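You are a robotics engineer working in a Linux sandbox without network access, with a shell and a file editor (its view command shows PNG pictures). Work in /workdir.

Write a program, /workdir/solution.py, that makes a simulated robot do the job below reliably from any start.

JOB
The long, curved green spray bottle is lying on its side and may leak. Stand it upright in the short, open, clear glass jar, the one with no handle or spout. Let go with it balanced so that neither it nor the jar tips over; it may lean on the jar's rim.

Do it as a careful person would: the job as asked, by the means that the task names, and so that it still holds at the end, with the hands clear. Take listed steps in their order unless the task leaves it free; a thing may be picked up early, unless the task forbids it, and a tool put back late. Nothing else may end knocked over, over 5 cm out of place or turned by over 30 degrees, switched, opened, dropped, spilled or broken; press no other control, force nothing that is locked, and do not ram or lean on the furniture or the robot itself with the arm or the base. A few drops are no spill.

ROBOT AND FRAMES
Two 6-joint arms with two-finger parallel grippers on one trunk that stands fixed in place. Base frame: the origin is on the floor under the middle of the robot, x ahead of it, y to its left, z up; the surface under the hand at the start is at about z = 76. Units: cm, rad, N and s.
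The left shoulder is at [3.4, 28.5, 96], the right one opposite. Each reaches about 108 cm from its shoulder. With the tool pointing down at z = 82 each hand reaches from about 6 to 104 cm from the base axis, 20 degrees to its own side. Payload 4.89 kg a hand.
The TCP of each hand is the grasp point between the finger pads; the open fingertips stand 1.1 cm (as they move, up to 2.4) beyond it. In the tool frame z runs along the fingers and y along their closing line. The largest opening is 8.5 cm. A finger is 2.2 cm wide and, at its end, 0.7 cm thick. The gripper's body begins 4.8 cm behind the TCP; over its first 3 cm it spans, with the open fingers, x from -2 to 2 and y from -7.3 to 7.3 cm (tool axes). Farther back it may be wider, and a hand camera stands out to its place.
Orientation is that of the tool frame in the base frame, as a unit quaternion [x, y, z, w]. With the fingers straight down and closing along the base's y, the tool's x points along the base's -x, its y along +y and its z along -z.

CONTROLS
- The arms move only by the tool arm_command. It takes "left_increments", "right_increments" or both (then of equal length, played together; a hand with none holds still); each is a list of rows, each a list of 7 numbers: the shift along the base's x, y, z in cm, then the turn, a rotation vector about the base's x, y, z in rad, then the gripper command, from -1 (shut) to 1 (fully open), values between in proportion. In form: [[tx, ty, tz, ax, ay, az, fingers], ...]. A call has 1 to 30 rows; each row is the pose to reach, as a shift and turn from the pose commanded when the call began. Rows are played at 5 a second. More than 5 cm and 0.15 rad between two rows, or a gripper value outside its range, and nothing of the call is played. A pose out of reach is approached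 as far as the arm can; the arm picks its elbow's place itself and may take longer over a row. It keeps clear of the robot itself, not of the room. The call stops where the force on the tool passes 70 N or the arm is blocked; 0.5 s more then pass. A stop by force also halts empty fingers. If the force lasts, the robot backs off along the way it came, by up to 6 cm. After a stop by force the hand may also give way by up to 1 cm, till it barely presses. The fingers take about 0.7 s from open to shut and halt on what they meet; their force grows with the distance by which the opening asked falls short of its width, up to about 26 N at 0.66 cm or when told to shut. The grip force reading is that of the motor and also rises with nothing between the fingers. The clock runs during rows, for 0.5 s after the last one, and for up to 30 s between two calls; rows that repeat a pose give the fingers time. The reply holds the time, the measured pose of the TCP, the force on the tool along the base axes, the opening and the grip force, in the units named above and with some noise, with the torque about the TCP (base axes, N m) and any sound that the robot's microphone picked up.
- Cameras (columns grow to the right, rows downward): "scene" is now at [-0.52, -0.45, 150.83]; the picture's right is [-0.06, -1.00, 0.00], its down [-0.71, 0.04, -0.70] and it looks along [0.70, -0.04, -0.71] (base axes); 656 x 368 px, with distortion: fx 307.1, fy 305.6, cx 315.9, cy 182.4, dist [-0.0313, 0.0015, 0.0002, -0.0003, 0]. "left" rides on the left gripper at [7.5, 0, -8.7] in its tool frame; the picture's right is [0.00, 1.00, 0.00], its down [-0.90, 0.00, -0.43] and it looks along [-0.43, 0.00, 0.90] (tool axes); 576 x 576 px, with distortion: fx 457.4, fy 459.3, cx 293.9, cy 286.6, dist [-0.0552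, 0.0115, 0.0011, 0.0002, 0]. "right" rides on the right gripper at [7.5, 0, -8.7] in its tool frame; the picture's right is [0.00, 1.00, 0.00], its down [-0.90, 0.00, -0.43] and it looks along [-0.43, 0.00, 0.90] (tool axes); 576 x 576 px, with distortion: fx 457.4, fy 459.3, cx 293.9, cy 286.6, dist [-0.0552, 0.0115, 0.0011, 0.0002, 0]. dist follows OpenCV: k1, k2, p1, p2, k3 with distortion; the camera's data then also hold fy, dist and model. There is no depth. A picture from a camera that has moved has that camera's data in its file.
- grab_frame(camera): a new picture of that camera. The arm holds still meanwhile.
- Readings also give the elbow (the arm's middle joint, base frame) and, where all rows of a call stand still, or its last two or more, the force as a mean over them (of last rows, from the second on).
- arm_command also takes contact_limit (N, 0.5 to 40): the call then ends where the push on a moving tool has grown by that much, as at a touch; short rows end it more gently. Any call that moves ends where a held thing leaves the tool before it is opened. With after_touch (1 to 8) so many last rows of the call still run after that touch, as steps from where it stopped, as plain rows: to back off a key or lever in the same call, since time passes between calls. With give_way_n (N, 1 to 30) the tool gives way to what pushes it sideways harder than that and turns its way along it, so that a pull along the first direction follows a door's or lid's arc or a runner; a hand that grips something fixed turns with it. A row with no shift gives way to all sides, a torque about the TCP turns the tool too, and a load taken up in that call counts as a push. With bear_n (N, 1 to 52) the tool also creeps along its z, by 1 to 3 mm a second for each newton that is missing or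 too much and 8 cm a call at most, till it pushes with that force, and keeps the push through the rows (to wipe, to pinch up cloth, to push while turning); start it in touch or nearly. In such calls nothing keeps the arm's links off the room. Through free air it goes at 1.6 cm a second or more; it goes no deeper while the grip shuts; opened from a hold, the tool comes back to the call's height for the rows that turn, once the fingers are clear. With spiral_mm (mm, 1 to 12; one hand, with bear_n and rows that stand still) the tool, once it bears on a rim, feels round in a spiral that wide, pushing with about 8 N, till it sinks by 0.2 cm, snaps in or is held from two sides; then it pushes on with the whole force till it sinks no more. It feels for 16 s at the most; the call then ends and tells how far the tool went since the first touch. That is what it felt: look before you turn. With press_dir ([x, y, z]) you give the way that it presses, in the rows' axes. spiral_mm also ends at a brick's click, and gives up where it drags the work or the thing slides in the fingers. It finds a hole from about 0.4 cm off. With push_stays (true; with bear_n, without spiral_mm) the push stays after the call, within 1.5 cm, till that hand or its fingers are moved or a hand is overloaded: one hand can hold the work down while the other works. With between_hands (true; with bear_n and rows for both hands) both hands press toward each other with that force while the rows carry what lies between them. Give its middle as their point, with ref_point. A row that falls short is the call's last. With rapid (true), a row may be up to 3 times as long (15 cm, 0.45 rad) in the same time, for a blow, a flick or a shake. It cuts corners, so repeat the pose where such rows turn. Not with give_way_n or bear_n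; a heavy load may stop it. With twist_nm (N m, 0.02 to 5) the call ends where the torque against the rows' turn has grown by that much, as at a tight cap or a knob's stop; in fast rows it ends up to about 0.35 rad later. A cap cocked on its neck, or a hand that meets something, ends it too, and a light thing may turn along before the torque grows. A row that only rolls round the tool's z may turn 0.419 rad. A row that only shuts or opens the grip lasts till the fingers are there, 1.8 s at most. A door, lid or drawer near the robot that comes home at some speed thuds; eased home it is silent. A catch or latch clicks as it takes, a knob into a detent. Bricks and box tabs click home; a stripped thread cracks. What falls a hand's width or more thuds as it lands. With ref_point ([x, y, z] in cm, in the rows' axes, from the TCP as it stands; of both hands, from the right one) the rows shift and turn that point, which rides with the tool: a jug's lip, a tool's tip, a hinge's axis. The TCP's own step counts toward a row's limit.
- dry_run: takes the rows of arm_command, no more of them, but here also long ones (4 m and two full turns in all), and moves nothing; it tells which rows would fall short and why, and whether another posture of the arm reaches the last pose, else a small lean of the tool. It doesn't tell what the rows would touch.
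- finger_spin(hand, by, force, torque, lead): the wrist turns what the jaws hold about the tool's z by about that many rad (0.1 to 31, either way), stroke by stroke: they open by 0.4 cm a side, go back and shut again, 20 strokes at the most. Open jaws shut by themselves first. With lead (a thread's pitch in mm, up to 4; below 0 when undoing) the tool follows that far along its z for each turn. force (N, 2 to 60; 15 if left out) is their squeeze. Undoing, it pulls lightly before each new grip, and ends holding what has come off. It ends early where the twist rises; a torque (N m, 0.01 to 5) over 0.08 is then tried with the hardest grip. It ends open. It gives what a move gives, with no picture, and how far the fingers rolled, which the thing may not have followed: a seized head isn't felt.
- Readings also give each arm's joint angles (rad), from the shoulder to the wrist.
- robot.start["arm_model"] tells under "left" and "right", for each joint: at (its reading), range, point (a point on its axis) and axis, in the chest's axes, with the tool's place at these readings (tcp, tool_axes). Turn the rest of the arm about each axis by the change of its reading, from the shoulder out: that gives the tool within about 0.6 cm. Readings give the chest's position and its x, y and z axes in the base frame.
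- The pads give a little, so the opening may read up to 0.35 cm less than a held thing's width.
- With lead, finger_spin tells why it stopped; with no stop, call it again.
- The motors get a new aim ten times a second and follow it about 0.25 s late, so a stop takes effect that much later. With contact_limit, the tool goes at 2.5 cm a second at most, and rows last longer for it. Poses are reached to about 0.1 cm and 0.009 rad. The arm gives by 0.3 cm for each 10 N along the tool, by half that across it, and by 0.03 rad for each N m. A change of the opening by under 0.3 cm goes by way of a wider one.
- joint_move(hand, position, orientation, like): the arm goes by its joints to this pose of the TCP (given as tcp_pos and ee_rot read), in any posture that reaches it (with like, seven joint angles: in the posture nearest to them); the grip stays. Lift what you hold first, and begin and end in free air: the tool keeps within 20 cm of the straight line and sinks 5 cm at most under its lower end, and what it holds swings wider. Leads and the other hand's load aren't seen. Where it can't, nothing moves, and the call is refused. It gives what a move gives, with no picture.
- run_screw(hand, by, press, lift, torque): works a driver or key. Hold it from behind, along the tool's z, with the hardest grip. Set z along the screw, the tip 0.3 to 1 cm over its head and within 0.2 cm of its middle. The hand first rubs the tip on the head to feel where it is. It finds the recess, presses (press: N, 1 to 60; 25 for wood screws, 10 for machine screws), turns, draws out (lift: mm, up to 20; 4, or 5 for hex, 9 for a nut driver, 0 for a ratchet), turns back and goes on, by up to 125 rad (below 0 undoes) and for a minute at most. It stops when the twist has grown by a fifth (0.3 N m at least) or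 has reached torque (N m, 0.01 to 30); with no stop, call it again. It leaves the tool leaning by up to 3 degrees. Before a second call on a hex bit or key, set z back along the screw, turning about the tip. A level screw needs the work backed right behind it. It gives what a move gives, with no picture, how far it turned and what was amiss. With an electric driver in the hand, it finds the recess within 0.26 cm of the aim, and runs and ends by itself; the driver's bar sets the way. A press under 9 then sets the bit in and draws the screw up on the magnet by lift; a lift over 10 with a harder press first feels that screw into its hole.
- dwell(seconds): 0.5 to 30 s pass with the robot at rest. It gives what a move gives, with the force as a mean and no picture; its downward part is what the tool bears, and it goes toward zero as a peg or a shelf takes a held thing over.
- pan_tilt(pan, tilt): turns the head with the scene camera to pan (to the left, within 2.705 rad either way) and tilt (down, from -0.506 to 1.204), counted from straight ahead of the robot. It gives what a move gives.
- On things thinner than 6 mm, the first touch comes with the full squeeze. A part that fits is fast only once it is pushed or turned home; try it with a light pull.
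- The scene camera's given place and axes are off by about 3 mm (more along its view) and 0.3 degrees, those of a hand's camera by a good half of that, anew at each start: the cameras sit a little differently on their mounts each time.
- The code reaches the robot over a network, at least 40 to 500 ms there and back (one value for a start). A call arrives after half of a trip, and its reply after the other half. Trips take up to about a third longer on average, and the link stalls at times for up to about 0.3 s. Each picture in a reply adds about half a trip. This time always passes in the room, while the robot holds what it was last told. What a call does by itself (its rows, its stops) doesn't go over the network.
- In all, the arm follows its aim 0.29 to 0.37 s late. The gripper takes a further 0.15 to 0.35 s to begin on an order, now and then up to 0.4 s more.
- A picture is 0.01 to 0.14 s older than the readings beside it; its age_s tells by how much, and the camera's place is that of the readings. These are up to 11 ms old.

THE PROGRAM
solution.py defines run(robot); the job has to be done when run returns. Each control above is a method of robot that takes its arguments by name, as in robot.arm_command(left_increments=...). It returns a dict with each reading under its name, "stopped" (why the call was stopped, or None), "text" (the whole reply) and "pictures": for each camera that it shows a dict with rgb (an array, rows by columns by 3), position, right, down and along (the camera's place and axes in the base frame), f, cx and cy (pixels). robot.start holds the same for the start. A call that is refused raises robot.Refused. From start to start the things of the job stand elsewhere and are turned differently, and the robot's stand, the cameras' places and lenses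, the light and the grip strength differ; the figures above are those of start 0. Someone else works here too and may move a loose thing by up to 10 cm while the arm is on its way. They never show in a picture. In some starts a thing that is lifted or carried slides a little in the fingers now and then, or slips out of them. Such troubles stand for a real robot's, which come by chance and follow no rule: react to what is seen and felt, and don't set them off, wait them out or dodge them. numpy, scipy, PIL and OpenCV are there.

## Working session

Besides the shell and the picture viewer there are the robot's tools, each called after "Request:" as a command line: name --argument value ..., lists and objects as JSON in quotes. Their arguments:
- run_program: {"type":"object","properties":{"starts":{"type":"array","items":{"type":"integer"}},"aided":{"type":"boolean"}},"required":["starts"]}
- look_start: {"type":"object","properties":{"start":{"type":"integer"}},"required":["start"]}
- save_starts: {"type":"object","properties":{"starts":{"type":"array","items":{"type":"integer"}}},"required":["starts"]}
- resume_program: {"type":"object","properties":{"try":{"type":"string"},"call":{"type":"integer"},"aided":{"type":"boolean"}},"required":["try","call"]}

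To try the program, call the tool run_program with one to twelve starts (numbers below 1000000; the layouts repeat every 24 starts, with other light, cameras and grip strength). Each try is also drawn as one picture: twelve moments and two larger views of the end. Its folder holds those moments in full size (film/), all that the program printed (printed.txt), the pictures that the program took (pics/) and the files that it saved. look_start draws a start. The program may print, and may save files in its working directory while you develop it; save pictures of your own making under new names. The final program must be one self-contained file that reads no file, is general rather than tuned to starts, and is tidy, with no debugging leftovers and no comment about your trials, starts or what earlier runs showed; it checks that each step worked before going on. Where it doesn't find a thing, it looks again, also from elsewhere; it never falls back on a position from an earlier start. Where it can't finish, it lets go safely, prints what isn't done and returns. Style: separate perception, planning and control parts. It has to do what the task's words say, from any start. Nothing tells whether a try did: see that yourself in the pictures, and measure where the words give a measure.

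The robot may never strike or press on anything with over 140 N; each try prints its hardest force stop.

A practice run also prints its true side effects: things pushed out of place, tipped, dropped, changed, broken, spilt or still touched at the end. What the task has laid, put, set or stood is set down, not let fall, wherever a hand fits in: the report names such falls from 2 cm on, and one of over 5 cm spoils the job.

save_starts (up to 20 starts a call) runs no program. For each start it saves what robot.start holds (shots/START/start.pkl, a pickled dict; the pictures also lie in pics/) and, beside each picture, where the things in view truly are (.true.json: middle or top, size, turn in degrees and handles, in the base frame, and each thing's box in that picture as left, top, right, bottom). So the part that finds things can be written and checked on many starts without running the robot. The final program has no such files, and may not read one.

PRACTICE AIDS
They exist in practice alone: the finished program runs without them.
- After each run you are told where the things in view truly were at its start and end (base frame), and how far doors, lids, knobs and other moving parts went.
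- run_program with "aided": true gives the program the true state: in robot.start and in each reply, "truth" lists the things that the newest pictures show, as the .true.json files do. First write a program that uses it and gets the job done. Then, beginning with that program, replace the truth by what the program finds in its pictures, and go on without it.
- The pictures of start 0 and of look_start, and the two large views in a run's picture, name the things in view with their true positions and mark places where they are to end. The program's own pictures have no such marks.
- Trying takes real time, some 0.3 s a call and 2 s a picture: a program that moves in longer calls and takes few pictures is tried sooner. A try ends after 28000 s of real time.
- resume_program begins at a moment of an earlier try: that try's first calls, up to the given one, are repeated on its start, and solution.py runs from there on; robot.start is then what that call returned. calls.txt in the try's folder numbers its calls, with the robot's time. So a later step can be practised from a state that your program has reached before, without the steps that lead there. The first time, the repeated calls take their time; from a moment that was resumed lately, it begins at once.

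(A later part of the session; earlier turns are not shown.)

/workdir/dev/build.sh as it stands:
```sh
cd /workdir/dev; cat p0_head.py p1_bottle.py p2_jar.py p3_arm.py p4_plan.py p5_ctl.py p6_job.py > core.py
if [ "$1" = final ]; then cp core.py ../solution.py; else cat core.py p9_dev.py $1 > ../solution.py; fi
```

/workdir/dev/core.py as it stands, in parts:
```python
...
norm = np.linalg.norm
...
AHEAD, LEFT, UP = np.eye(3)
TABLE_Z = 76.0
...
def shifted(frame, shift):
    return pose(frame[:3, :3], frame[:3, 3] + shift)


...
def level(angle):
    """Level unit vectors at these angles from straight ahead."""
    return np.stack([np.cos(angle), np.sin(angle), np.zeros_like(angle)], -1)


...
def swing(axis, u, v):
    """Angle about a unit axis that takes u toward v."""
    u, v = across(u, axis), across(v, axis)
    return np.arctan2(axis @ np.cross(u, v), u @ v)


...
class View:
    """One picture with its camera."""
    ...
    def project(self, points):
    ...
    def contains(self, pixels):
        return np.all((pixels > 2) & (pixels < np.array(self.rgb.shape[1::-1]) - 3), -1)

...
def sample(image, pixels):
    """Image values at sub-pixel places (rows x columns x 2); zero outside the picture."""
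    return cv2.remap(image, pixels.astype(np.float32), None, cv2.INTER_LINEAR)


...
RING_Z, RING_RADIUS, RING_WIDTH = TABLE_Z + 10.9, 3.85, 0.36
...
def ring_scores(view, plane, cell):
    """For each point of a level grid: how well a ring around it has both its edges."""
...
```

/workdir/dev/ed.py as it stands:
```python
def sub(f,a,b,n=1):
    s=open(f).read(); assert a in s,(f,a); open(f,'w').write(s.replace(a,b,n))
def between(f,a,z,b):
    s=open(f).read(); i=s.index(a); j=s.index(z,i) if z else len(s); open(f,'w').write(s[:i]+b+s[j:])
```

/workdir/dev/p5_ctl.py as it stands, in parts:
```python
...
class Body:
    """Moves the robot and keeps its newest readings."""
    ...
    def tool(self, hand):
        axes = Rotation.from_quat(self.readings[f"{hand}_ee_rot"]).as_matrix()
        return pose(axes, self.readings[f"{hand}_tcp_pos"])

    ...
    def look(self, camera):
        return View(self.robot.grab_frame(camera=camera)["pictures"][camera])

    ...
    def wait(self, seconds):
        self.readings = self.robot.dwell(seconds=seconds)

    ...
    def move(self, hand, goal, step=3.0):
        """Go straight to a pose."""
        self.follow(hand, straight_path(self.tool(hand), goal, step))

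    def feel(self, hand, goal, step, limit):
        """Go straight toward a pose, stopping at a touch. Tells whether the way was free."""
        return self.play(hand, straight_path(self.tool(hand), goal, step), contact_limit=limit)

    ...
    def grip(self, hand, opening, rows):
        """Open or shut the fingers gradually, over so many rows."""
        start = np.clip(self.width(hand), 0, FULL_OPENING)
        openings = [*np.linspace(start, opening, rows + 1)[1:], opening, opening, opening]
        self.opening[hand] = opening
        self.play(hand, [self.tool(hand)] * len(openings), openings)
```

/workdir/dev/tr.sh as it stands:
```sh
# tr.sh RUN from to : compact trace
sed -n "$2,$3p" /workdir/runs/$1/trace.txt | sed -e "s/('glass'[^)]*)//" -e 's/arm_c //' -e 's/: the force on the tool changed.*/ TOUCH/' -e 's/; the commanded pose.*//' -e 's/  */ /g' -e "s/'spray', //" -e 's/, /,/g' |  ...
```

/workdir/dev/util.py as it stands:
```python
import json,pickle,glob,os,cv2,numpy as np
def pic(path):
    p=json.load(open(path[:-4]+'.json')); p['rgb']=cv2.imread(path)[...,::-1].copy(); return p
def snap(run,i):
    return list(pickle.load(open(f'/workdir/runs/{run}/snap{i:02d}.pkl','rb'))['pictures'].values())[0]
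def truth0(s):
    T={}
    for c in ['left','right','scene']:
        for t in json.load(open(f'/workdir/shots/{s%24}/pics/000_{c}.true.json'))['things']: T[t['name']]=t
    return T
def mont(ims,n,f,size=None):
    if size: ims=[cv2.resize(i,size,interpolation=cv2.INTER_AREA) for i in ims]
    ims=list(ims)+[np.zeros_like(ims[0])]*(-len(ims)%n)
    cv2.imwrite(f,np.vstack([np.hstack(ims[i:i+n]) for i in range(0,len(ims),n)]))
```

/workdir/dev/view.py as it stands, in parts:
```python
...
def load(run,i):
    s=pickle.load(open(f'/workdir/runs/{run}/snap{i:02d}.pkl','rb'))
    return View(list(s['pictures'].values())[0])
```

```bash
cd /workdir/dev && grep -n ">>>" ../runs/012_start20/trace.txt | head -4 | cut -c1-60; sh tr.sh 012_start20 1 400 | grep -B0 -A5 TOUCH | grep -v "pic.* right\|^--" | sed -e 's/find_held_bottle c [^z]*z/z/' -e 's/ERR[^p]*//' -e 's/stopped in.*//' -e 's/left \[[^]]*\]//' | cut -c1-130 | head -56; grep "glass" ../runs/012_start20/trace.txt | sed "s/.*('glass'/(/" | uniq -c | head -20 | tr '\n' ' '
```

```text
139:>>> Setback: the bottle did not go into the jar
181:>>> Setback: the right arm was stopped in row 9 (right h
216:>>> Setback: the right arm was stopped in row 8 (right h
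390:>>> Setback: the bottle is not seen standing in the jar
93.3 r 17 [100.1,-4.81,100.53] F [-1.0,-0.3,0.6] T [0.09,0.1,0.03] w 2.91 
 pic16  ([101.0,-5.4,98.6],84.0,90) 
 z [-0.01 -0.15 0.99] foot [101.19 -3.46 81.81] sup [0.8 0.77] pinch [ 1.55 0.15 17.95] tilt 27.8
 find_rings [ 83.42 -22.1 ] 0.15 [106.72 -18.6 ] 0.15 [118.92 -17.9 ] 0.13 [93.82 12.1 ] 0.11
98.0 r 10 [100.13,-4.86,110.01] F [-0.3,-0.6,-0.3] T [-0.03,-0.01,-0.02] w 2.91 
125.7 r 17 [100.18,-4.85,100.6] F [-0.1,0.8,0.9] T [0.1,0.1,0.02] w 2.91 
 pic25  ([101.1,-5.4,98.6],85.0,90) 
 z [-0.01 -0.15 0.99] foot [101.24 -3.54 81.87] sup [0.79 0.83] pinch [ 1.54 0.1 17.96] tilt 27.9
 find_rings [ 83.32 -22. ] 0.17 [119.02 -18. ] 0.15 [101.52 -3.6 ] 0.12 [106.82 -18.7 ] 0.12
131.5 r 23 [100.18,-4.78,98.7] F [-1.0,2.9,5.3] T [0.37,0.09,0.06] w 2.91 
 pic27  ([101.1,-5.4,96.7],90.0,89) 
 z [ 0. -0.17 0.98] foot [101.09 -3.09 80. ] sup [0.77 0.81] pinch [ 1.56 0.15 17.96] tilt 26.4
 find_rings [ 83.32 -22. ] 0.16 [112.92 -16.6 ] 0.16 [ 98.72 -15.6 ] 0.15 [106.42 -18.7 ] 0.14
136.5 r 12 [100.28,-4.95,109.63] F [-0.2,0.0,-1.1] T [0.04,0.01,-0.05] w 2.84 
164.4 r 17 [100.35,-5.02,100.61] F [-0.6,0.4,0.3] T [0.15,0.09,0.01] w 2.84 
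 pic36  ([101.2,-5.5,98.4],87.0,90) 
 z [-0.01 -0.16 0.99] foot [101.35 -3.53 81.65] sup [0.79 0.8 ] pinch [ 1.5 0.08 18.24] tilt 25.2
 find_rings [ 83.32 -21.9 ] 0.15 [106.82 -18.7 ] 0.12 [ 86.52 -15.1 ] 0.12 [101.62 -3.7 ] 0.12
169.0 r 10 [100.32,-5.1,110.43] F [0.4,-0.1,-0.6] T [-0.01,0.03,0.0] w 2.84 
197.1 r 17 [100.26,-4.91,100.45] F [-1.0,1.4,-0.1] T [0.11,0.12,-0.01] w 2.84 
 pic45  ([101.1,-5.4,98.2],87.0,90) 
 z [-0. -0.15 0.99] foot [101.27 -3.5 81.44] sup [0.78 0.77] pinch [ 1.54 0.09 18.28] tilt 25.1
 find_rings [106.82 -18.7 ] 0.19 [119.12 -18.2 ] 0.15 [ 86.52 -15.1 ] 0.15 [ 83.32 -21.9 ] 0.14
201.6 r 10 [100.26,-4.99,110.38] F [0.2,-0.3,-1.3] T [-0.03,0.03,0.01] w 2.84 
497.1 r 17 [99.91,-2.46,99.28] F [-1.4,0.7,1.1] T [0.13,0.11,0.03] w 2.99 
 pic81  ([100.7,-1.6,97.6],-73.0,91) 
 z [-0.04 0.15 0.99] foot [101.31 -3.51 80.81] sup [0.75 0.87] pinch [ 1.48 -0.3 17.68] tilt 28.5
 find_rings [101.42 -3.66] 0.18 [ 83.42 -21.96] 0.13 [ 98.82 -15.86] 0.13 [109.92 -10.96] 0.12
502.9 r 18 [99.78,-2.32,97.43] F [-1.9,3.4,7.1] T [0.38,0.04,0.04] w 2.99 
 pic83  ([100.6,-1.4,95.7],-69.0,90) 
 z [-0.05 0.13 0.99] foot [101.51 -3.07 78.96] sup [0.73 0.82] pinch [ 1.46 -0.38 17.7 ] tilt 28.3
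 find_rings [101.42 -3.76] 0.15 [110.02 -16.66] 0.12 [99.22 3.14] 0.12 [ 84.52 -22.36] 0.11
507.5 r 9 [99.74,-2.46,96.81] F [-0.1,3.6,8.1] T [0.49,0.01,0.08] w 2.99 
 pic85  ([100.6,-1.6,95.1],-65.0,90) 
 z [-0.05 0.11 0.99] foot [101.54 -2.9 78.35] sup [0.71 0.79] pinch [ 1.45 -0.37 17.68] tilt 28.7
 find_rings [108.92 -16.16] 0.12 [101.52 -3.56] 0.12 [93.82 12.14] 0.10 [106.02 -7.36] 0.10
512.7 r 13 [99.98,-2.82,109.34] F [-0.5,0.0,-1.0] T [0.0,0.02,-0.02] w 2.99 
542.3 r 17 [99.84,-2.93,99.99] F [-0.1,1.5,0.0] T [0.1,0.06,0.01] w 2.85 
 pic94  ([100.7,-2.3,97.5],-71.0,91) 
 z [-0.04 0.15 0.99] foot [101.37 -4.23 80.74] sup [0.73 0.9 ] pinch [ 1.37 -0.3 18.52] tilt 27.0
 find_rings [101.62 -4.36] 0.20 [ 99.02 -16.36] 0.17 [106.32 -14.66] 0.11 [119.02 7.94] 0.11
547.8 r 17 [99.79,-2.88,98.7] F [-1.5,2.1,5.6] T [0.04,0.11,-0.04] w 2.85 
 pic96  ([100.7,-2.3,96.3],-67.0,91) 
 z [-0.06 0.15 0.99] foot [101.68 -4.13 79.58] sup [0.7 0.89] pinch [ 1.36 -0.3 18.42] tilt 26.9
 find_rings [99.42 2.64] 0.13 [ 83.22 -21.86] 0.12 [114.72 1.64] 0.11 [83.42 4.34] 0.11
552.7 r 12 [99.93,-3.0,110.01] F [-0.3,0.5,-0.3] T [0.04,0.03,0.01] w 2.85 
581.5 r 17 [100.22,-2.76,100.53] F [-0.3,1.2,0.5] T [0.18,0.05,0.03] w 2.84 
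 pic105  ([100.8,-2.4,97.6],-70.0,91) 
 z [-0.04 0.15 0.99] foot [101.42 -4.27 80.76] sup [0.69 0.84] pinch [ 1.29 0.06 19.04] tilt 27.9
 find_rings [101.72 -4.46] 0.20 [ 83.12 -22.06] 0.17 [119.52 7.84] 0.13 [ 88.32 -22.76] 0.12
586.7 r 17 [100.25,-2.74,99.32] F [-0.7,2.0,5.4] T [0.14,0.09,0.0] w 2.84 
 pic107  ([100.8,-2.4,96.4],-69.0,91) 
 z [-0.05 0.15 0.99] foot [101.64 -4.34 79.64] sup [0.64 0.87] pinch [ 1.33 0.09 18.97] tilt 27.7
 find_rings [ 83.22 -22.16] 0.18 [ 98.82 -13.76] 0.13 [119.62 7.84] 0.12 [ 92.22 -17.66] 0.12
591.8 r 12 [100.39,-2.87,110.63] F [-0.3,-0.1,-1.6] T [0.0,0.06,0.0] w 2.84 
619.8 r 17 [100.57,-2.51,100.7] F [-0.8,1.7,-0.3] T [0.17,0.08,0.0] w 2.84 
     16 (, [101.6, -3.9, 81.7], 61.0, 1)       2 (, [101.6, -4.0, 81.7], 61.0, 1)       7 (, [101.6, -3.9, 81.7], 61.0, 1)       2 (, [101.6, -4.0, 81.7], 62.0, 1)       2 (, [101.6, -3.9, 81.7], 61.0, 1)      54 (, [101.7, -4.1, 81.7], 61.0, 1)       4 (, [101.7, -4.2, 81.7], 60.0, 1)       7 (, [101.8, -4.8, 81.7], 58.0, 1)       4 (, [101.9, -4.9, 81.7], 58.0, 1)       7 (, [101.8, -4.8, 81.7], 58.0, 1)      15 (, [101.9, -4.9, 81.7], 58.0, 1)       2 (, [101.9, -4.7, 81.7], 61.0, 2)       3 (, [102.1, -4.1, 81.8], 64.0, 3)       1 (, [102.1, -4.0, 81.8], 64.0, 3)      34 (, [102.1, -4.0, 81.8], 64.0, 4) 
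```

```bash
cd /workdir/dev && awk '$2>84 && $2<95' ../runs/012_start20/calls.txt | tr '\n' ';'; sh tr.sh 012_start20 45 49; cat > e3.py <<'EOF'

def _run(robot):
    st = pickle.load(open('/workdir/shots/20/start.pkl','rb')) if 'arm_model' not in robot.start else robot.start
    robot.start = {**st, **robot.start}
    b = Body(robot); b.opening['right'] = 0.0
    T0 = b.tool('right')
    def F():
        b.wait(1.5); return np.r_[b.readings['right_ft_force'], b.readings['right_torque']]
    def tr():
        b.look('left'); return [(t['centre'], t['yaw'], t['tilt']) for t in (robot.T['spray bottle'], robot.T['glass jar'])]
    F0 = F(); print(T0[:3,3], F0)
    for dz in (4, 5, 6, 7, 8, 8.8, 9.4):
        free = b.feel('right', shifted(T0, [*D, -dz]), 0.2, 12.0)
        f = F() - F0
        print(dz, free, b.tool('right')[:3,3] - T0[:3,3], f, tr())
        if norm(f[:3]) > 24: break
    b.grip('right', 8.5, 12); print(tr())
    back = -T0[:3,2]
    b.move('right', shifted(b.tool('right'), 8*back), 1.0); b.wait(3); print(tr())
D = (0, 0)
EOF
sh build.sh e3.py
```

```text
35 88.8 s arm_command;36 89.2 s grab_frame;37 89.8 s grab_frame;38 93.3 s arm_command;39 93.8 s grab_frame;40 94.5 s grab_frame; find_held_bottle c [101.28 -5.53 107.9 ] z [-0. -0.16 0.99] foot [101.3 -3.38 91.43] sup [0.74 0.81] ERR [ 0.08 -0.03 -0.2 ] pinch [ 1.54 0.16 17.94] tilt 27.9
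 find_rings [101.32 -3.5 ] 0.17 [ 83.42 -22. ] 0.17 [103.02 -11. ] 0.14 [ 98.72 -15.7 ] 0.14
88.8 r 23 [100.15,-4.83,104.44] F [-0.2,-0.4,-0.7] T [-0.02,0.01,0.04] w 2.91 
 pic14 left [ 77.35 20.48 120.5 ] ([101.1,-5.4,102.4],86.0,90) 
 pic15 right [ 88.88 -3.88 102.04] ([101.1,-5.4,102.4],86.0,90) 
```

Request:
resume_program --try "012_start20" --call 35 --aided true

```text
start 20: the program ran to its end; ended at 141 s after 27 calls; force stops 0; side effects: none; picture: runs/013_start20/film.png
truly, at the start (base frame, cm): spray bottle middle [48.7, 0.9, 77.8], turned 120.0 degrees; glass jar middle [101.6, -3.9, 81.7], turned 61.0 degrees; spray trigger middle [55.2, -5.7, 77.4], turned to -0.0 degrees (shut 0.0, open 16.0); spinner handle middle [73.5, -14.4, 77.2], turned 100.0 degrees; long spline bit middle [71.8, -32.2, 77.4], turned -102.0 degrees; long spline bit middle [73.3, -32.5, 77.4], turned -102.0 degrees; long hex bit middle [74.8, -32.7, 77.4], turned -102.0 degrees; worn sealing ring middle [74.2, -7.8, 76.9], turned -90.0 degrees; reducer cover middle [74.6, -7.9, 76.6], turned -90.0 degrees; reducer body middle [74.7, 1.2, 78.3], turned -90.0 degrees; twist lid middle [94.4, 12.5, 101.3], turned -60.0 degrees; long hex bit middle [76.4, -33.1, 77.4], turned -102.0 degrees; small ratchet middle [79.9, -19.6, 77.1], turned -164.0 degrees; big ratchet middle [81.3, -24.4, 77.8], turned 177.0 degrees; worn diaphragm middle [79.7, 10.1, 76.1], turned -90.0 degrees; blue-striped spanner middle [80.8, 15.1, 76.3], turned -90.0 degrees
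truly, at the end (base frame, cm): spray bottle middle [100.3, -4.6, 93.8], turned 83.0 degrees; glass jar middle [101.5, -3.0, 81.9], turned 66.0 degrees; spray trigger middle [100.3, -4.2, 103.0], turned to -0.0 degrees (shut 0.0, open 16.0); twist lid middle [94.4, 12.5, 101.3], turned -60.0 degrees; cloth bag middle [101.8, -9.0, 80.2]; flat screwdriver middle [87.6, -12.0, 77.1], turned 48.0 degrees; valve housing middle [85.7, -3.5, 79.3], turned -90.0 degrees; instruction leaflet middle [105.6, -14.5, 82.0], its own corners [[102.1, -14.3, 76.0], [103.6, -14.4, 76.0], [103.6, -14.4, 88.0], [102.1, -14.3, 88.0]], 2% lying open; juice bottle middle [94.4, 12.5, 88.8], turned -60.0 degrees; champagne glass box lid middle [115.0, -9.7, 99.6], turned to -0.0 degrees (shut 0.0, open 150.0); medium spline bit middle [91.6, -16.2, 76.7], turned 157.0 degrees; small ratchet release button middle [85.4, -17.3, 77.5], slid to -0.0 (shut 0.0, open 0.3); tar flake middle [81.8, -10.1, 76.1], turned -90.0 degrees; blender box lid middle [101.5, -27.8, 105.1], turned to -0.0 degrees (shut 0.0, open 150.0); bit holder middle [90.2, -19.7, 76.9], turned 157.0 degrees; small socket middle [81.7, -13.1, 76.6], turned 100.0 degrees
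truly, parts that move: spray trigger turns from 0 (shut) to 16 (open) degrees: -0 at the start, -0 to -0 on the way, -0 at the end; blender box lid turns from 0 (shut) to 150 (open) degrees: -0 at the start, -0 to -0 on the way, -0 at the end; small ratchet reverse lever turns from -25 (shut) to 25 (open) degrees: 25 at the start, 25 to 25 on the way, 25 at the end; small ratchet release button slides from 0 (shut) to 3 (open) mm: -0 at the start, -0 to -0 on the way, -0 at the end; big ratchet reverse lever turns from -25 (shut) to 25 (open) degrees: 25 at the start, 25 to 25 on the way, 25 at the end; champagne glass box lid turns from 0 (shut) to 150 (open) degrees: -0 at the start, -0 to -0 on the way, -0 at the end
[100.15  -4.82 104.44] [ 0.1   0.   -1.   -0.02  0.02  0.02]
4 True [-0.03  0.01 -3.87] [0.2  0.5  2.3  0.06 0.04 0.  ] [([101.0, -5.4, 98.5], 87.0, 90), ([101.6, -3.9, 81.7], 61.0, 1)]
5 True [-0.06  0.03 -4.81] [-1.3   0.6   5.2   0.17  0.07  0.01] [([101.0, -5.4, 97.6], 87.0, 90), ([101.6, -3.9, 81.7], 61.0, 1)]
6 True [-0.05  0.05 -5.76] [-1.2   2.2   7.6   0.44  0.05  0.02] [([101.0, -5.3, 96.6], 91.0, 89), ([101.6, -3.9, 81.7], 61.0, 1)]
7 True [ 0.04  0.03 -6.56] [-0.8   1.7  16.    0.47 -0.04  0.02] [([101.1, -5.4, 95.8], 93.0, 89), ([101.6, -3.9, 81.7], 61.0, 1)]
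8 True [-0.04  0.13 -7.8 ] [ 1.1   5.1  15.5   1.06 -0.23 -0.01] [([101.0, -5.2, 94.6], 101.0, 87), ([101.5, -3.7, 81.8], 62.0, 3)]
8.8 True [ 0.02  0.04 -8.87] [ 1.3   5.8  15.8   1.03 -0.27 -0.02] [([101.0, -5.3, 93.5], 98.0, 87), ([101.4, -3.4, 81.9], 61.0, 5)]
9.4 True [ 0.03 -0.02 -9.38] [ 1.2   6.   17.    0.98 -0.27 -0.05] [([101.0, -5.4, 93.1], 97.0, 87), ([101.4, -3.6, 81.7], 67.0, 2)]
[([100.8, -5.0, 93.6], 90.0, 88), ([101.6, -3.2, 81.9], 65.0, 3)]
[([100.3, -4.6, 93.8], 83.0, 90), ([101.5, -3.0, 81.9], 66.0, 5)]
```

```bash
cd /workdir/dev && sh tr.sh 012_start20 1 44 | grep rings; python3 - <<'EOF'
from core import *
from util import *
ims=[]
for r,idx,c in (('012_start20',(0,1,9,12),[101.6,-3.9,82.]),('005_start44',(0,1,2,3),[101.6,-3.9,82.]),('012_start33',(0,1,6,9),[100.4,-4.2,82.])):
  L=pickle.load(open(f'../runs/{r}/log.pkl','rb'))
  for i in idx:
    p=L[i]
    if np.ndim(p['rgb'])<3: p['rgb']=cv2.imdecode(p['rgb'],1)
    v=View(p); u=v.project(np.array(c)).astype(int)
    im=cv2.getRectSubPix(p['rgb'][...,::-1].copy(),(170,170),tuple(map(float,u)))
    ims.append(cv2.resize(im,(340,340),interpolation=cv2.INTER_CUBIC))
ims=[(255*(i/255.)**0.8).astype(np.uint8) for i in ims]
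mont(ims,4,'../pics/a.png')
EOF
cat jd.py
```

```text
 find_rings [101.12 -4. ] 0.21 [73.76 -1.76] 0.10
 find_rings [101.42 -3.6 ] 0.22 [104.62 -11. ] 0.09 [ 98.42 -15.3 ] 0.08 [104.72 -18.6 ] 0.07
 find_rings [101.42 -3.5 ] 0.24 [ 83.52 -22. ] 0.15 [ 98.72 -15.7 ] 0.13 [106.42 -18.6 ] 0.11
 find_rings [101.42 -3.5 ] 0.24 [ 83.42 -22. ] 0.16 [100.72 -17.6 ] 0.13 [ 93.62 -19.8 ] 0.12
exec(open('p0_head.py').read()+open('p1_bottle.py').read())
from util import *
np.set_printoptions(precision=2,suppress=True,linewidth=170)
def data(run):
    L=pickle.load(open(f'../runs/{run}/log.pkl','rb')); out=[]
    for p in L:
        p['rgb']=cv2.imdecode(p['rgb'],1); v=View(p); v.raw=p['rgb']; v.cam=p['cam']; v.p=p; out.append(v)
    jar=[np.array(t['centre']) for p in L for t in p['truth'] or [] if t['name']=='glass jar']
    return out,(np.r_[jar[-1][:2],76.] if jar else None)
RUNS=[f'005_start{s}' for s in [1, 2, 4, 5, 6, 8, 12, 15, 20, 26, 44, 29]]
def crop(v,jar,n=250,span=9):
    c=jar+[0,0,6]; a=unit(c-v.eye); r=unit(np.cross(a,UP)); d=np.cross(a,r)
    g=np.linspace(-span,span,n); P=c+g[None,:,None]*r+g[:,None,None]*d
    return sample(v.raw,v.project(P))[...,::-1].copy()
```

View /workdir/pics/a.png

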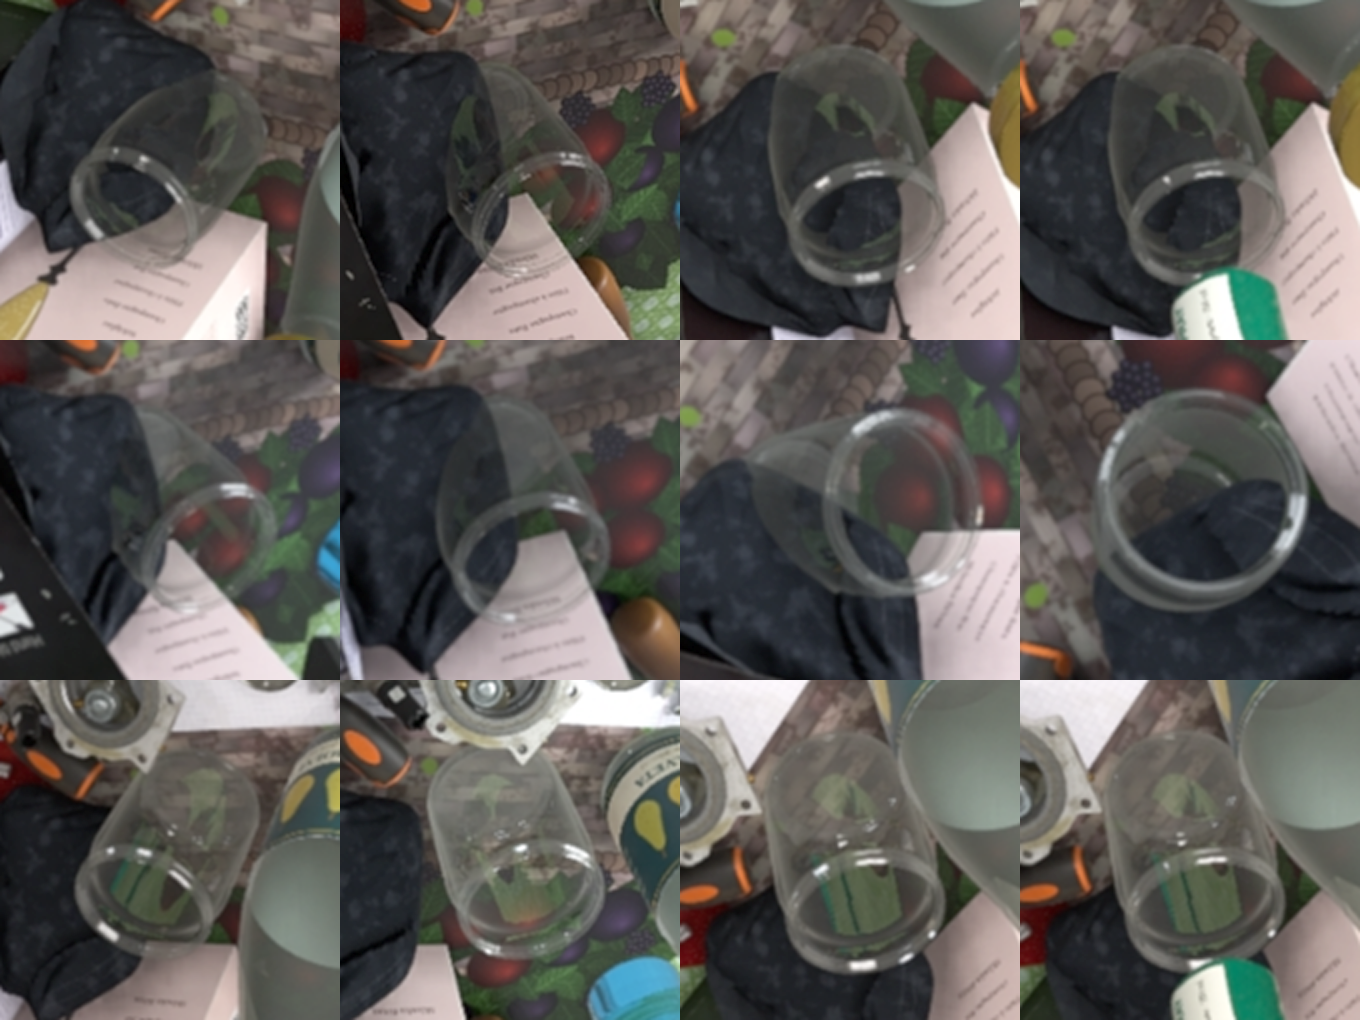

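```bash
cd /workdir/dev
cat > rb.py <<'EOF'
import core,sys
from core import *
from util import *
from multiprocessing import Pool
np.set_printoptions(precision=2,suppress=True,linewidth=170); cv2.setNumThreads(1)
def cases():
    out=[]
    for f in sorted(glob.glob('../runs/0*/log.pkl')):
        run=f.split('/')[2]
        if run[:3] in('002','004','009','010','011','013'): continue
        L=pickle.load(open(f,'rb')); n=0
        for i,p in enumerate(L[:18]):
            T={t['name']:t for t in p.get('truth') or []}
            if p['cam']=='scene' or 'glass jar' not in T: continue
            if 'read' in p and p['read'][p['cam']+'_gripper_width']<5: continue
            jar=np.r_[T['glass jar']['centre'][:2],87.3]; p['rgb']=cv2.imdecode(p['rgb'],1); v=View(p)
            u=v.project(jar)
            if not(50<u[0]<526 and 50<u[1]<380) or norm(v.eye-jar)>75: continue
            b=T.get('spray bottle'); kind='free'
            if b and norm(b['centre'][:2]-jar[:2])<5: kind='over' if b['centre'][2]>101 else 'in'
            out.append((run,i,kind,v,jar))
    return out
def harm(strength,direction,edge,bearing,orders=(1,3)):
    return sum(cv2.filter2D(strength*w(o*direction),-1,edge*w(o*bearing)) for o in orders for w in (np.cos,np.sin))/(len(orders)*np.abs(edge).sum())
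def scores(view,plane,cell,C=None,lo=-1,k=.25,wall=0,even=0):
    pixels=view.project(plane); lg=np.log(view.rgb.min(-1)+15); pale=sample(lg,pixels)
    dy,dx=np.gradient(cv2.GaussianBlur(pale,(0,0),0.1/cell),cell)
    s,d=np.hypot(dx,dy),np.arctan2(dy,dx); s=s/(s+.15)*view.contains(pixels); s0=s
    if C:
        bg=cv2.GaussianBlur(pale,(0,0),.5/cell); s=s*np.clip((np.percentile(lg,95)-C-bg)/k,lo,1)
    half=int((RING_RADIUS+4*RING_WIDTH)/cell); y,x=np.mgrid[-half:half+1,-half:half+1]*cell
    be,bear=(np.hypot(x,y)-RING_RADIUS)/RING_WIDTH,np.arctan2(y,x); slope=-be*np.exp(-be**2/2)
    E=[harm(s,d,e,bear)+(even*harm(s0,d,np.abs(e),bear,(2,4)) if even else 0) for e in (np.maximum(slope,0),np.minimum(slope,0))]
    return np.minimum(*E)/(1+even)
def one(a):
    k,kw=a; run,i,kind,v,jar=CS[k]; cell=.125
    x,y=np.meshgrid(np.arange(-19,19,cell)+jar[0],np.arange(-19,19,cell)+jar[1]); pl=np.stack([x,y,0*x+RING_Z],-1)
    S=scores(v,pl,cell,**kw) if kw is not None else ring_scores(v,pl,cell); d=np.hypot(x-jar[0],y-jar[1]); t=np.where(d<1.5,S,-1); j=np.unravel_index(t.argmax(),t.shape)
    return t.max(),S[d>3].max(),d[j]
CS=cases()
def bench(kw,worst=0):
    with Pool(8) as P: R=np.array(P.map(one,[(k,kw) for k in range(len(CS))]))
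    o=str(kw)
    for kind in('free','over','in'):
        r=R[[c[2]==kind for c in CS]]; o+=f' | {kind} n{len(r)} ratio {np.percentile(r[:,0]/r[:,1],[0,10,50])} true {np.percentile(r[:,0],[0,10])} fmax {r[:,1].max():.2f} err {r[:,2].mean():.2f}'
    print(o,flush=True)
    for k in np.argsort(R[:,0]/R[:,1])[:worst]: print('   ',CS[k][:3],R[k],(CS[k][3].eye-CS[k][4]))
if __name__=='__main__':
    for kw in [{},dict(C=.3,lo=0),dict(C=.35),dict(C=.45),dict(even=1),dict(even=3),dict(C=.35,even=1)]: bench(kw)
EOF
nproc; time python3 rb.py
```

```text
2
{} | free n127 ratio [0.49 1.41 2.35] true [0.08 0.23] fmax 0.28 err 0.30 | over n20 ratio [0.95 1.09 1.54] true [0.17 0.17] fmax 0.23 err 0.38 | in n9 ratio [0.54 0.86 1.74] true [0.1  0.12] fmax 0.22 err 0.28
{'C': 0.3, 'lo': 0} | free n127 ratio [0.63 1.63 2.56] true [0.1  0.25] fmax 0.25 err 0.30 | over n20 ratio [0.97 1.27 2.08] true [0.17 0.21] fmax 0.18 err 0.37 | in n9 ratio [0.61 0.97 2.58] true [0.11 0.14] fmax 0.19 err 0.28
{'C': 0.35} | free n127 ratio [0.67 1.77 2.62] true [0.1  0.26] fmax 0.25 err 0.29 | over n20 ratio [1.02 1.31 2.06] true [0.18 0.22] fmax 0.18 err 0.36 | in n9 ratio [0.67 0.99 2.62] true [0.12 0.15] fmax 0.18 err 0.29
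{'C': 0.45} | free n127 ratio [0.75 1.84 2.65] true [0.09 0.28] fmax 0.25 err 0.29 | over n20 ratio [1.24 1.45 2.08] true [0.19 0.24] fmax 0.18 err 0.34 | in n9 ratio [0.87 1.04 2.73] true [0.16 0.17] fmax 0.18 err 0.26
{'even': 1} | free n127 ratio [0.54 1.53 2.25] true [0.1  0.27] fmax 0.25 err 0.29 | over n20 ratio [0.96 1.2  1.64] true [0.14 0.23] fmax 0.22 err 0.35 | in n9 ratio [0.77 0.81 1.5 ] true [0.12 0.13] fmax 0.22 err 0.27
{'even': 3} | free n127 ratio [0.46 1.35 1.97] true [0.12 0.26] fmax 0.26 err 0.28 | over n20 ratio [0.6  1.07 1.52] true [0.13 0.21] fmax 0.22 err 0.33 | in n9 ratio [0.64 0.66 1.35] true [0.1  0.11] fmax 0.23 err 0.34
{'C': 0.35, 'even': 1} | free n127 ratio [0.6  1.71 2.42] true [0.12 0.26] fmax 0.25 err 0.28 | over n20 ratio [0.86 1.46 1.94] true [0.14 0.23] fmax 0.18 err 0.34 | in n9 ratio [0.83 0.89 1.99] true [0.13 0.14] fmax 0.18 err 0.27
real	0m30.292s
user	0m56.323s
sys	0m1.552s
```

```bash
cd /workdir/dev && cat > rb2.py <<'EOF'
from rb import *
for kw in [dict(C=.55),dict(C=.55,k=.15),dict(C=.65,k=.15),dict(C=.5,k=.1)]: bench(kw)
bench(dict(C=.5,k=.15),12)
EOF
python3 rb2.py
```

```text
{'C': 0.55} | free n127 ratio [0.22 1.68 2.69] true [0.02 0.26] fmax 0.25 err 0.29 | over n20 ratio [1.33 1.52 2.21] true [0.19 0.25] fmax 0.18 err 0.33 | in n9 ratio [1.03 1.07 2.59] true [0.16 0.18] fmax 0.18 err 0.24
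{'C': 0.55, 'k': 0.15} | free n127 ratio [0.33 1.65 2.69] true [0.04 0.27] fmax 0.25 err 0.29 | over n20 ratio [1.36 1.51 2.21] true [0.19 0.26] fmax 0.19 err 0.34 | in n9 ratio [1.04 1.08 2.38] true [0.18 0.18] fmax 0.18 err 0.24
{'C': 0.65, 'k': 0.15} | free n127 ratio [-0.05  1.4   2.5 ] true [-0.01  0.23] fmax 0.25 err 0.30 | over n20 ratio [1.27 1.54 2.2 ] true [0.19 0.24] fmax 0.18 err 0.31 | in n9 ratio [0.99 1.02 2.48] true [0.16 0.17] fmax 0.18 err 0.26
{'C': 0.5, 'k': 0.1} | free n127 ratio [0.78 1.74 2.62] true [0.1  0.28] fmax 0.25 err 0.30 | over n20 ratio [1.15 1.39 2.16] true [0.19 0.24] fmax 0.19 err 0.34 | in n9 ratio [0.83 1.08 2.33] true [0.15 0.17] fmax 0.18 err 0.26
{'C': 0.5, 'k': 0.15} | free n127 ratio [0.72 1.77 2.66] true [0.08 0.28] fmax 0.25 err 0.29 | over n20 ratio [1.23 1.43 2.18] true [0.19 0.24] fmax 0.18 err 0.34 | in n9 ratio [0.88 1.08 2.4 ] true [0.16 0.18] fmax 0.18 err 0.26
    ('005_start12', 3, 'free') [0.09 0.12 1.13] [-6.98 -3.11 34.11]
    ('005_start8', 3, 'free') [0.08 0.11 1.01] [-6.93 -3.06 34.07]
    ('008_start5', 0, 'free') [0.12 0.16 0.12] [-23.76  39.51  34.79]
    ('012_start20', 16, 'in') [0.16 0.18 0.52] [-24.26  24.48  33.21]
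    ('005_start1', 3, 'free') [0.14 0.12 1.15] [-7.37 -3.01 33.97]
    ('008_start2', 16, 'in') [0.19 0.17 0.12] [-24.35  24.03  33.17]
    ('005_start4', 3, 'free') [0.14 0.12 1.07] [-7.06 -3.09 34.18]
    ('012_start20', 12, 'over') [0.22 0.18 0.52] [-24.25  24.38  33.2 ]
    ('012_start26', 17, 'in') [0.18 0.15 0.18] [-24.1   24.2   33.12]
    ('012_start20', 1, 'free') [0.32 0.25 0.18] [-33.75 -16.36  34.66]
    ('008_start5', 3, 'free') [0.21 0.16 0.25] [-12.47  28.01  33.12]
    ('008_start5', 16, 'over') [0.19 0.14 0.28] [-24.3   23.87  33.12]
```

```bash
cd /workdir/dev && cat > rb3.py <<'EOF'
from rb import *
def wall(view,c,R=4.25,flip=True):
    lg=np.log(view.rgb.min(-1)+15); grey=np.percentile(lg,95)-.48
    to=swing(UP,AHEAD,view.eye-c); foot=np.r_[c[:2],TABLE_Z]; out=[]
    graze=np.arccos(R/max(norm((view.eye-c)[:2]),R))
    n=16
    parts=[(np.full(n,to+s*graze),np.linspace(1.5,8,n),R) for s in(-1,1)]+[(to+np.linspace(-1.2,1.2,n),np.full(n,.6),R-.25)]
    for ang,h,r in parts:
        d=np.arange(-.8,.81,.1)
        P=foot+h[:,None,None]*UP+(r+d)[None,:,None]*level(ang)[:,None]
        prof=sample(lg,view.project(P)); g=(prof[:,:-3]-prof[:,3:])/.3
        g=g/(np.abs(g)+.15)
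        if flip: g=g*np.clip((grey-prof.mean(1,keepdims=True))/.2,-1,1)
        out.append(g.mean(0).max())
    return out
def one(k):
    run,i,kind,v,jar=CS[k]; cell=.125
    x,y=np.meshgrid(np.arange(-19,19,cell)+jar[0],np.arange(-19,19,cell)+jar[1]); pl=np.stack([x,y,0*x+RING_Z],-1)
    S=scores(v,pl,cell,C=.48,k=.2); d=np.hypot(x-jar[0],y-jar[1]); o=[]
    t=np.where(d<1.5,S,-1)
    for n in range(8):
        j=np.unravel_index(t.argmax(),t.shape); o.append([t[j],*wall(v,pl[j])]); S[np.hypot(x-x[j],y-y[j])<3]=-1; t=S
    return o
with Pool(2) as P: R=np.array(P.map(one,range(len(CS))))
ok=np.array([norm((c[3].eye-c[4])[:2])>15 for c in CS])
print('true',np.percentile(R[ok,0],[2,10,50],axis=0).T,'false',np.percentile(R[ok,1:].reshape(-1,4),[50,90,99],axis=0).T)
for w in (0,.3,.5,.7):
    S=(1-w)*R[...,0]+w*(R[...,1:].mean(-1)-.15); o=str(w)
    for kind in('free','over','in'):
        r=S[ok&[c[2]==kind for c in CS]]; f=r[:,1:].max(1); o+=f' | {kind} ratio {np.percentile(r[:,0]/f,[0,3,10,50])} true {np.percentile(r[:,0],[0,3,10])} f {np.percentile(f,[90,100])}'
    print(o)
EOF
python3 rb3.py
```

```text
true [[0.19 0.28 0.38]
 [0.25 0.31 0.72]
 [0.11 0.55 0.9 ]
 [0.07 0.21 0.43]] false [[0.12 0.14 0.17]
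 [0.28 0.69 0.92]
 [0.29 0.7  0.94]
 [0.18 0.36 0.6 ]]
0 | free ratio [0.76 1.47 1.92 2.77] true [0.12 0.25 0.29] f [0.17 0.25] | over ratio [1.25 1.31 1.45 2.13] true [0.19 0.21 0.24] f [0.17 0.18] | in ratio [0.89 0.94 1.06 2.63] true [0.16 0.16 0.17] f [0.17 0.18]
0.3 | free ratio [0.33 1.28 1.59 2.31] true [0.08 0.26 0.34] f [0.23 0.27] | over ratio [1.52 1.56 1.7  2.31] true [0.28 0.31 0.33] f [0.19 0.21] | in ratio [1.49 1.58 1.81 2.36] true [0.29 0.29 0.3 ] f [0.19 0.2 ]
0.5 | free ratio [0.18 0.92 1.32 2.03] true [0.05 0.24 0.35] f [0.31 0.36] | over ratio [1.54 1.54 1.6  2.14] true [0.33 0.34 0.36] f [0.22 0.23] | in ratio [1.74 1.81 1.98 2.21] true [0.35 0.36 0.37] f [0.22 0.22]
0.7 | free ratio [0.07 0.7  1.11 1.83] true [0.02 0.23 0.36] f [0.39 0.46] | over ratio [1.33 1.41 1.56 2.04] true [0.34 0.36 0.39] f [0.26 0.27] | in ratio [1.89 1.89 1.89 2.23] true [0.36 0.36 0.36] f [0.24 0.25]
```

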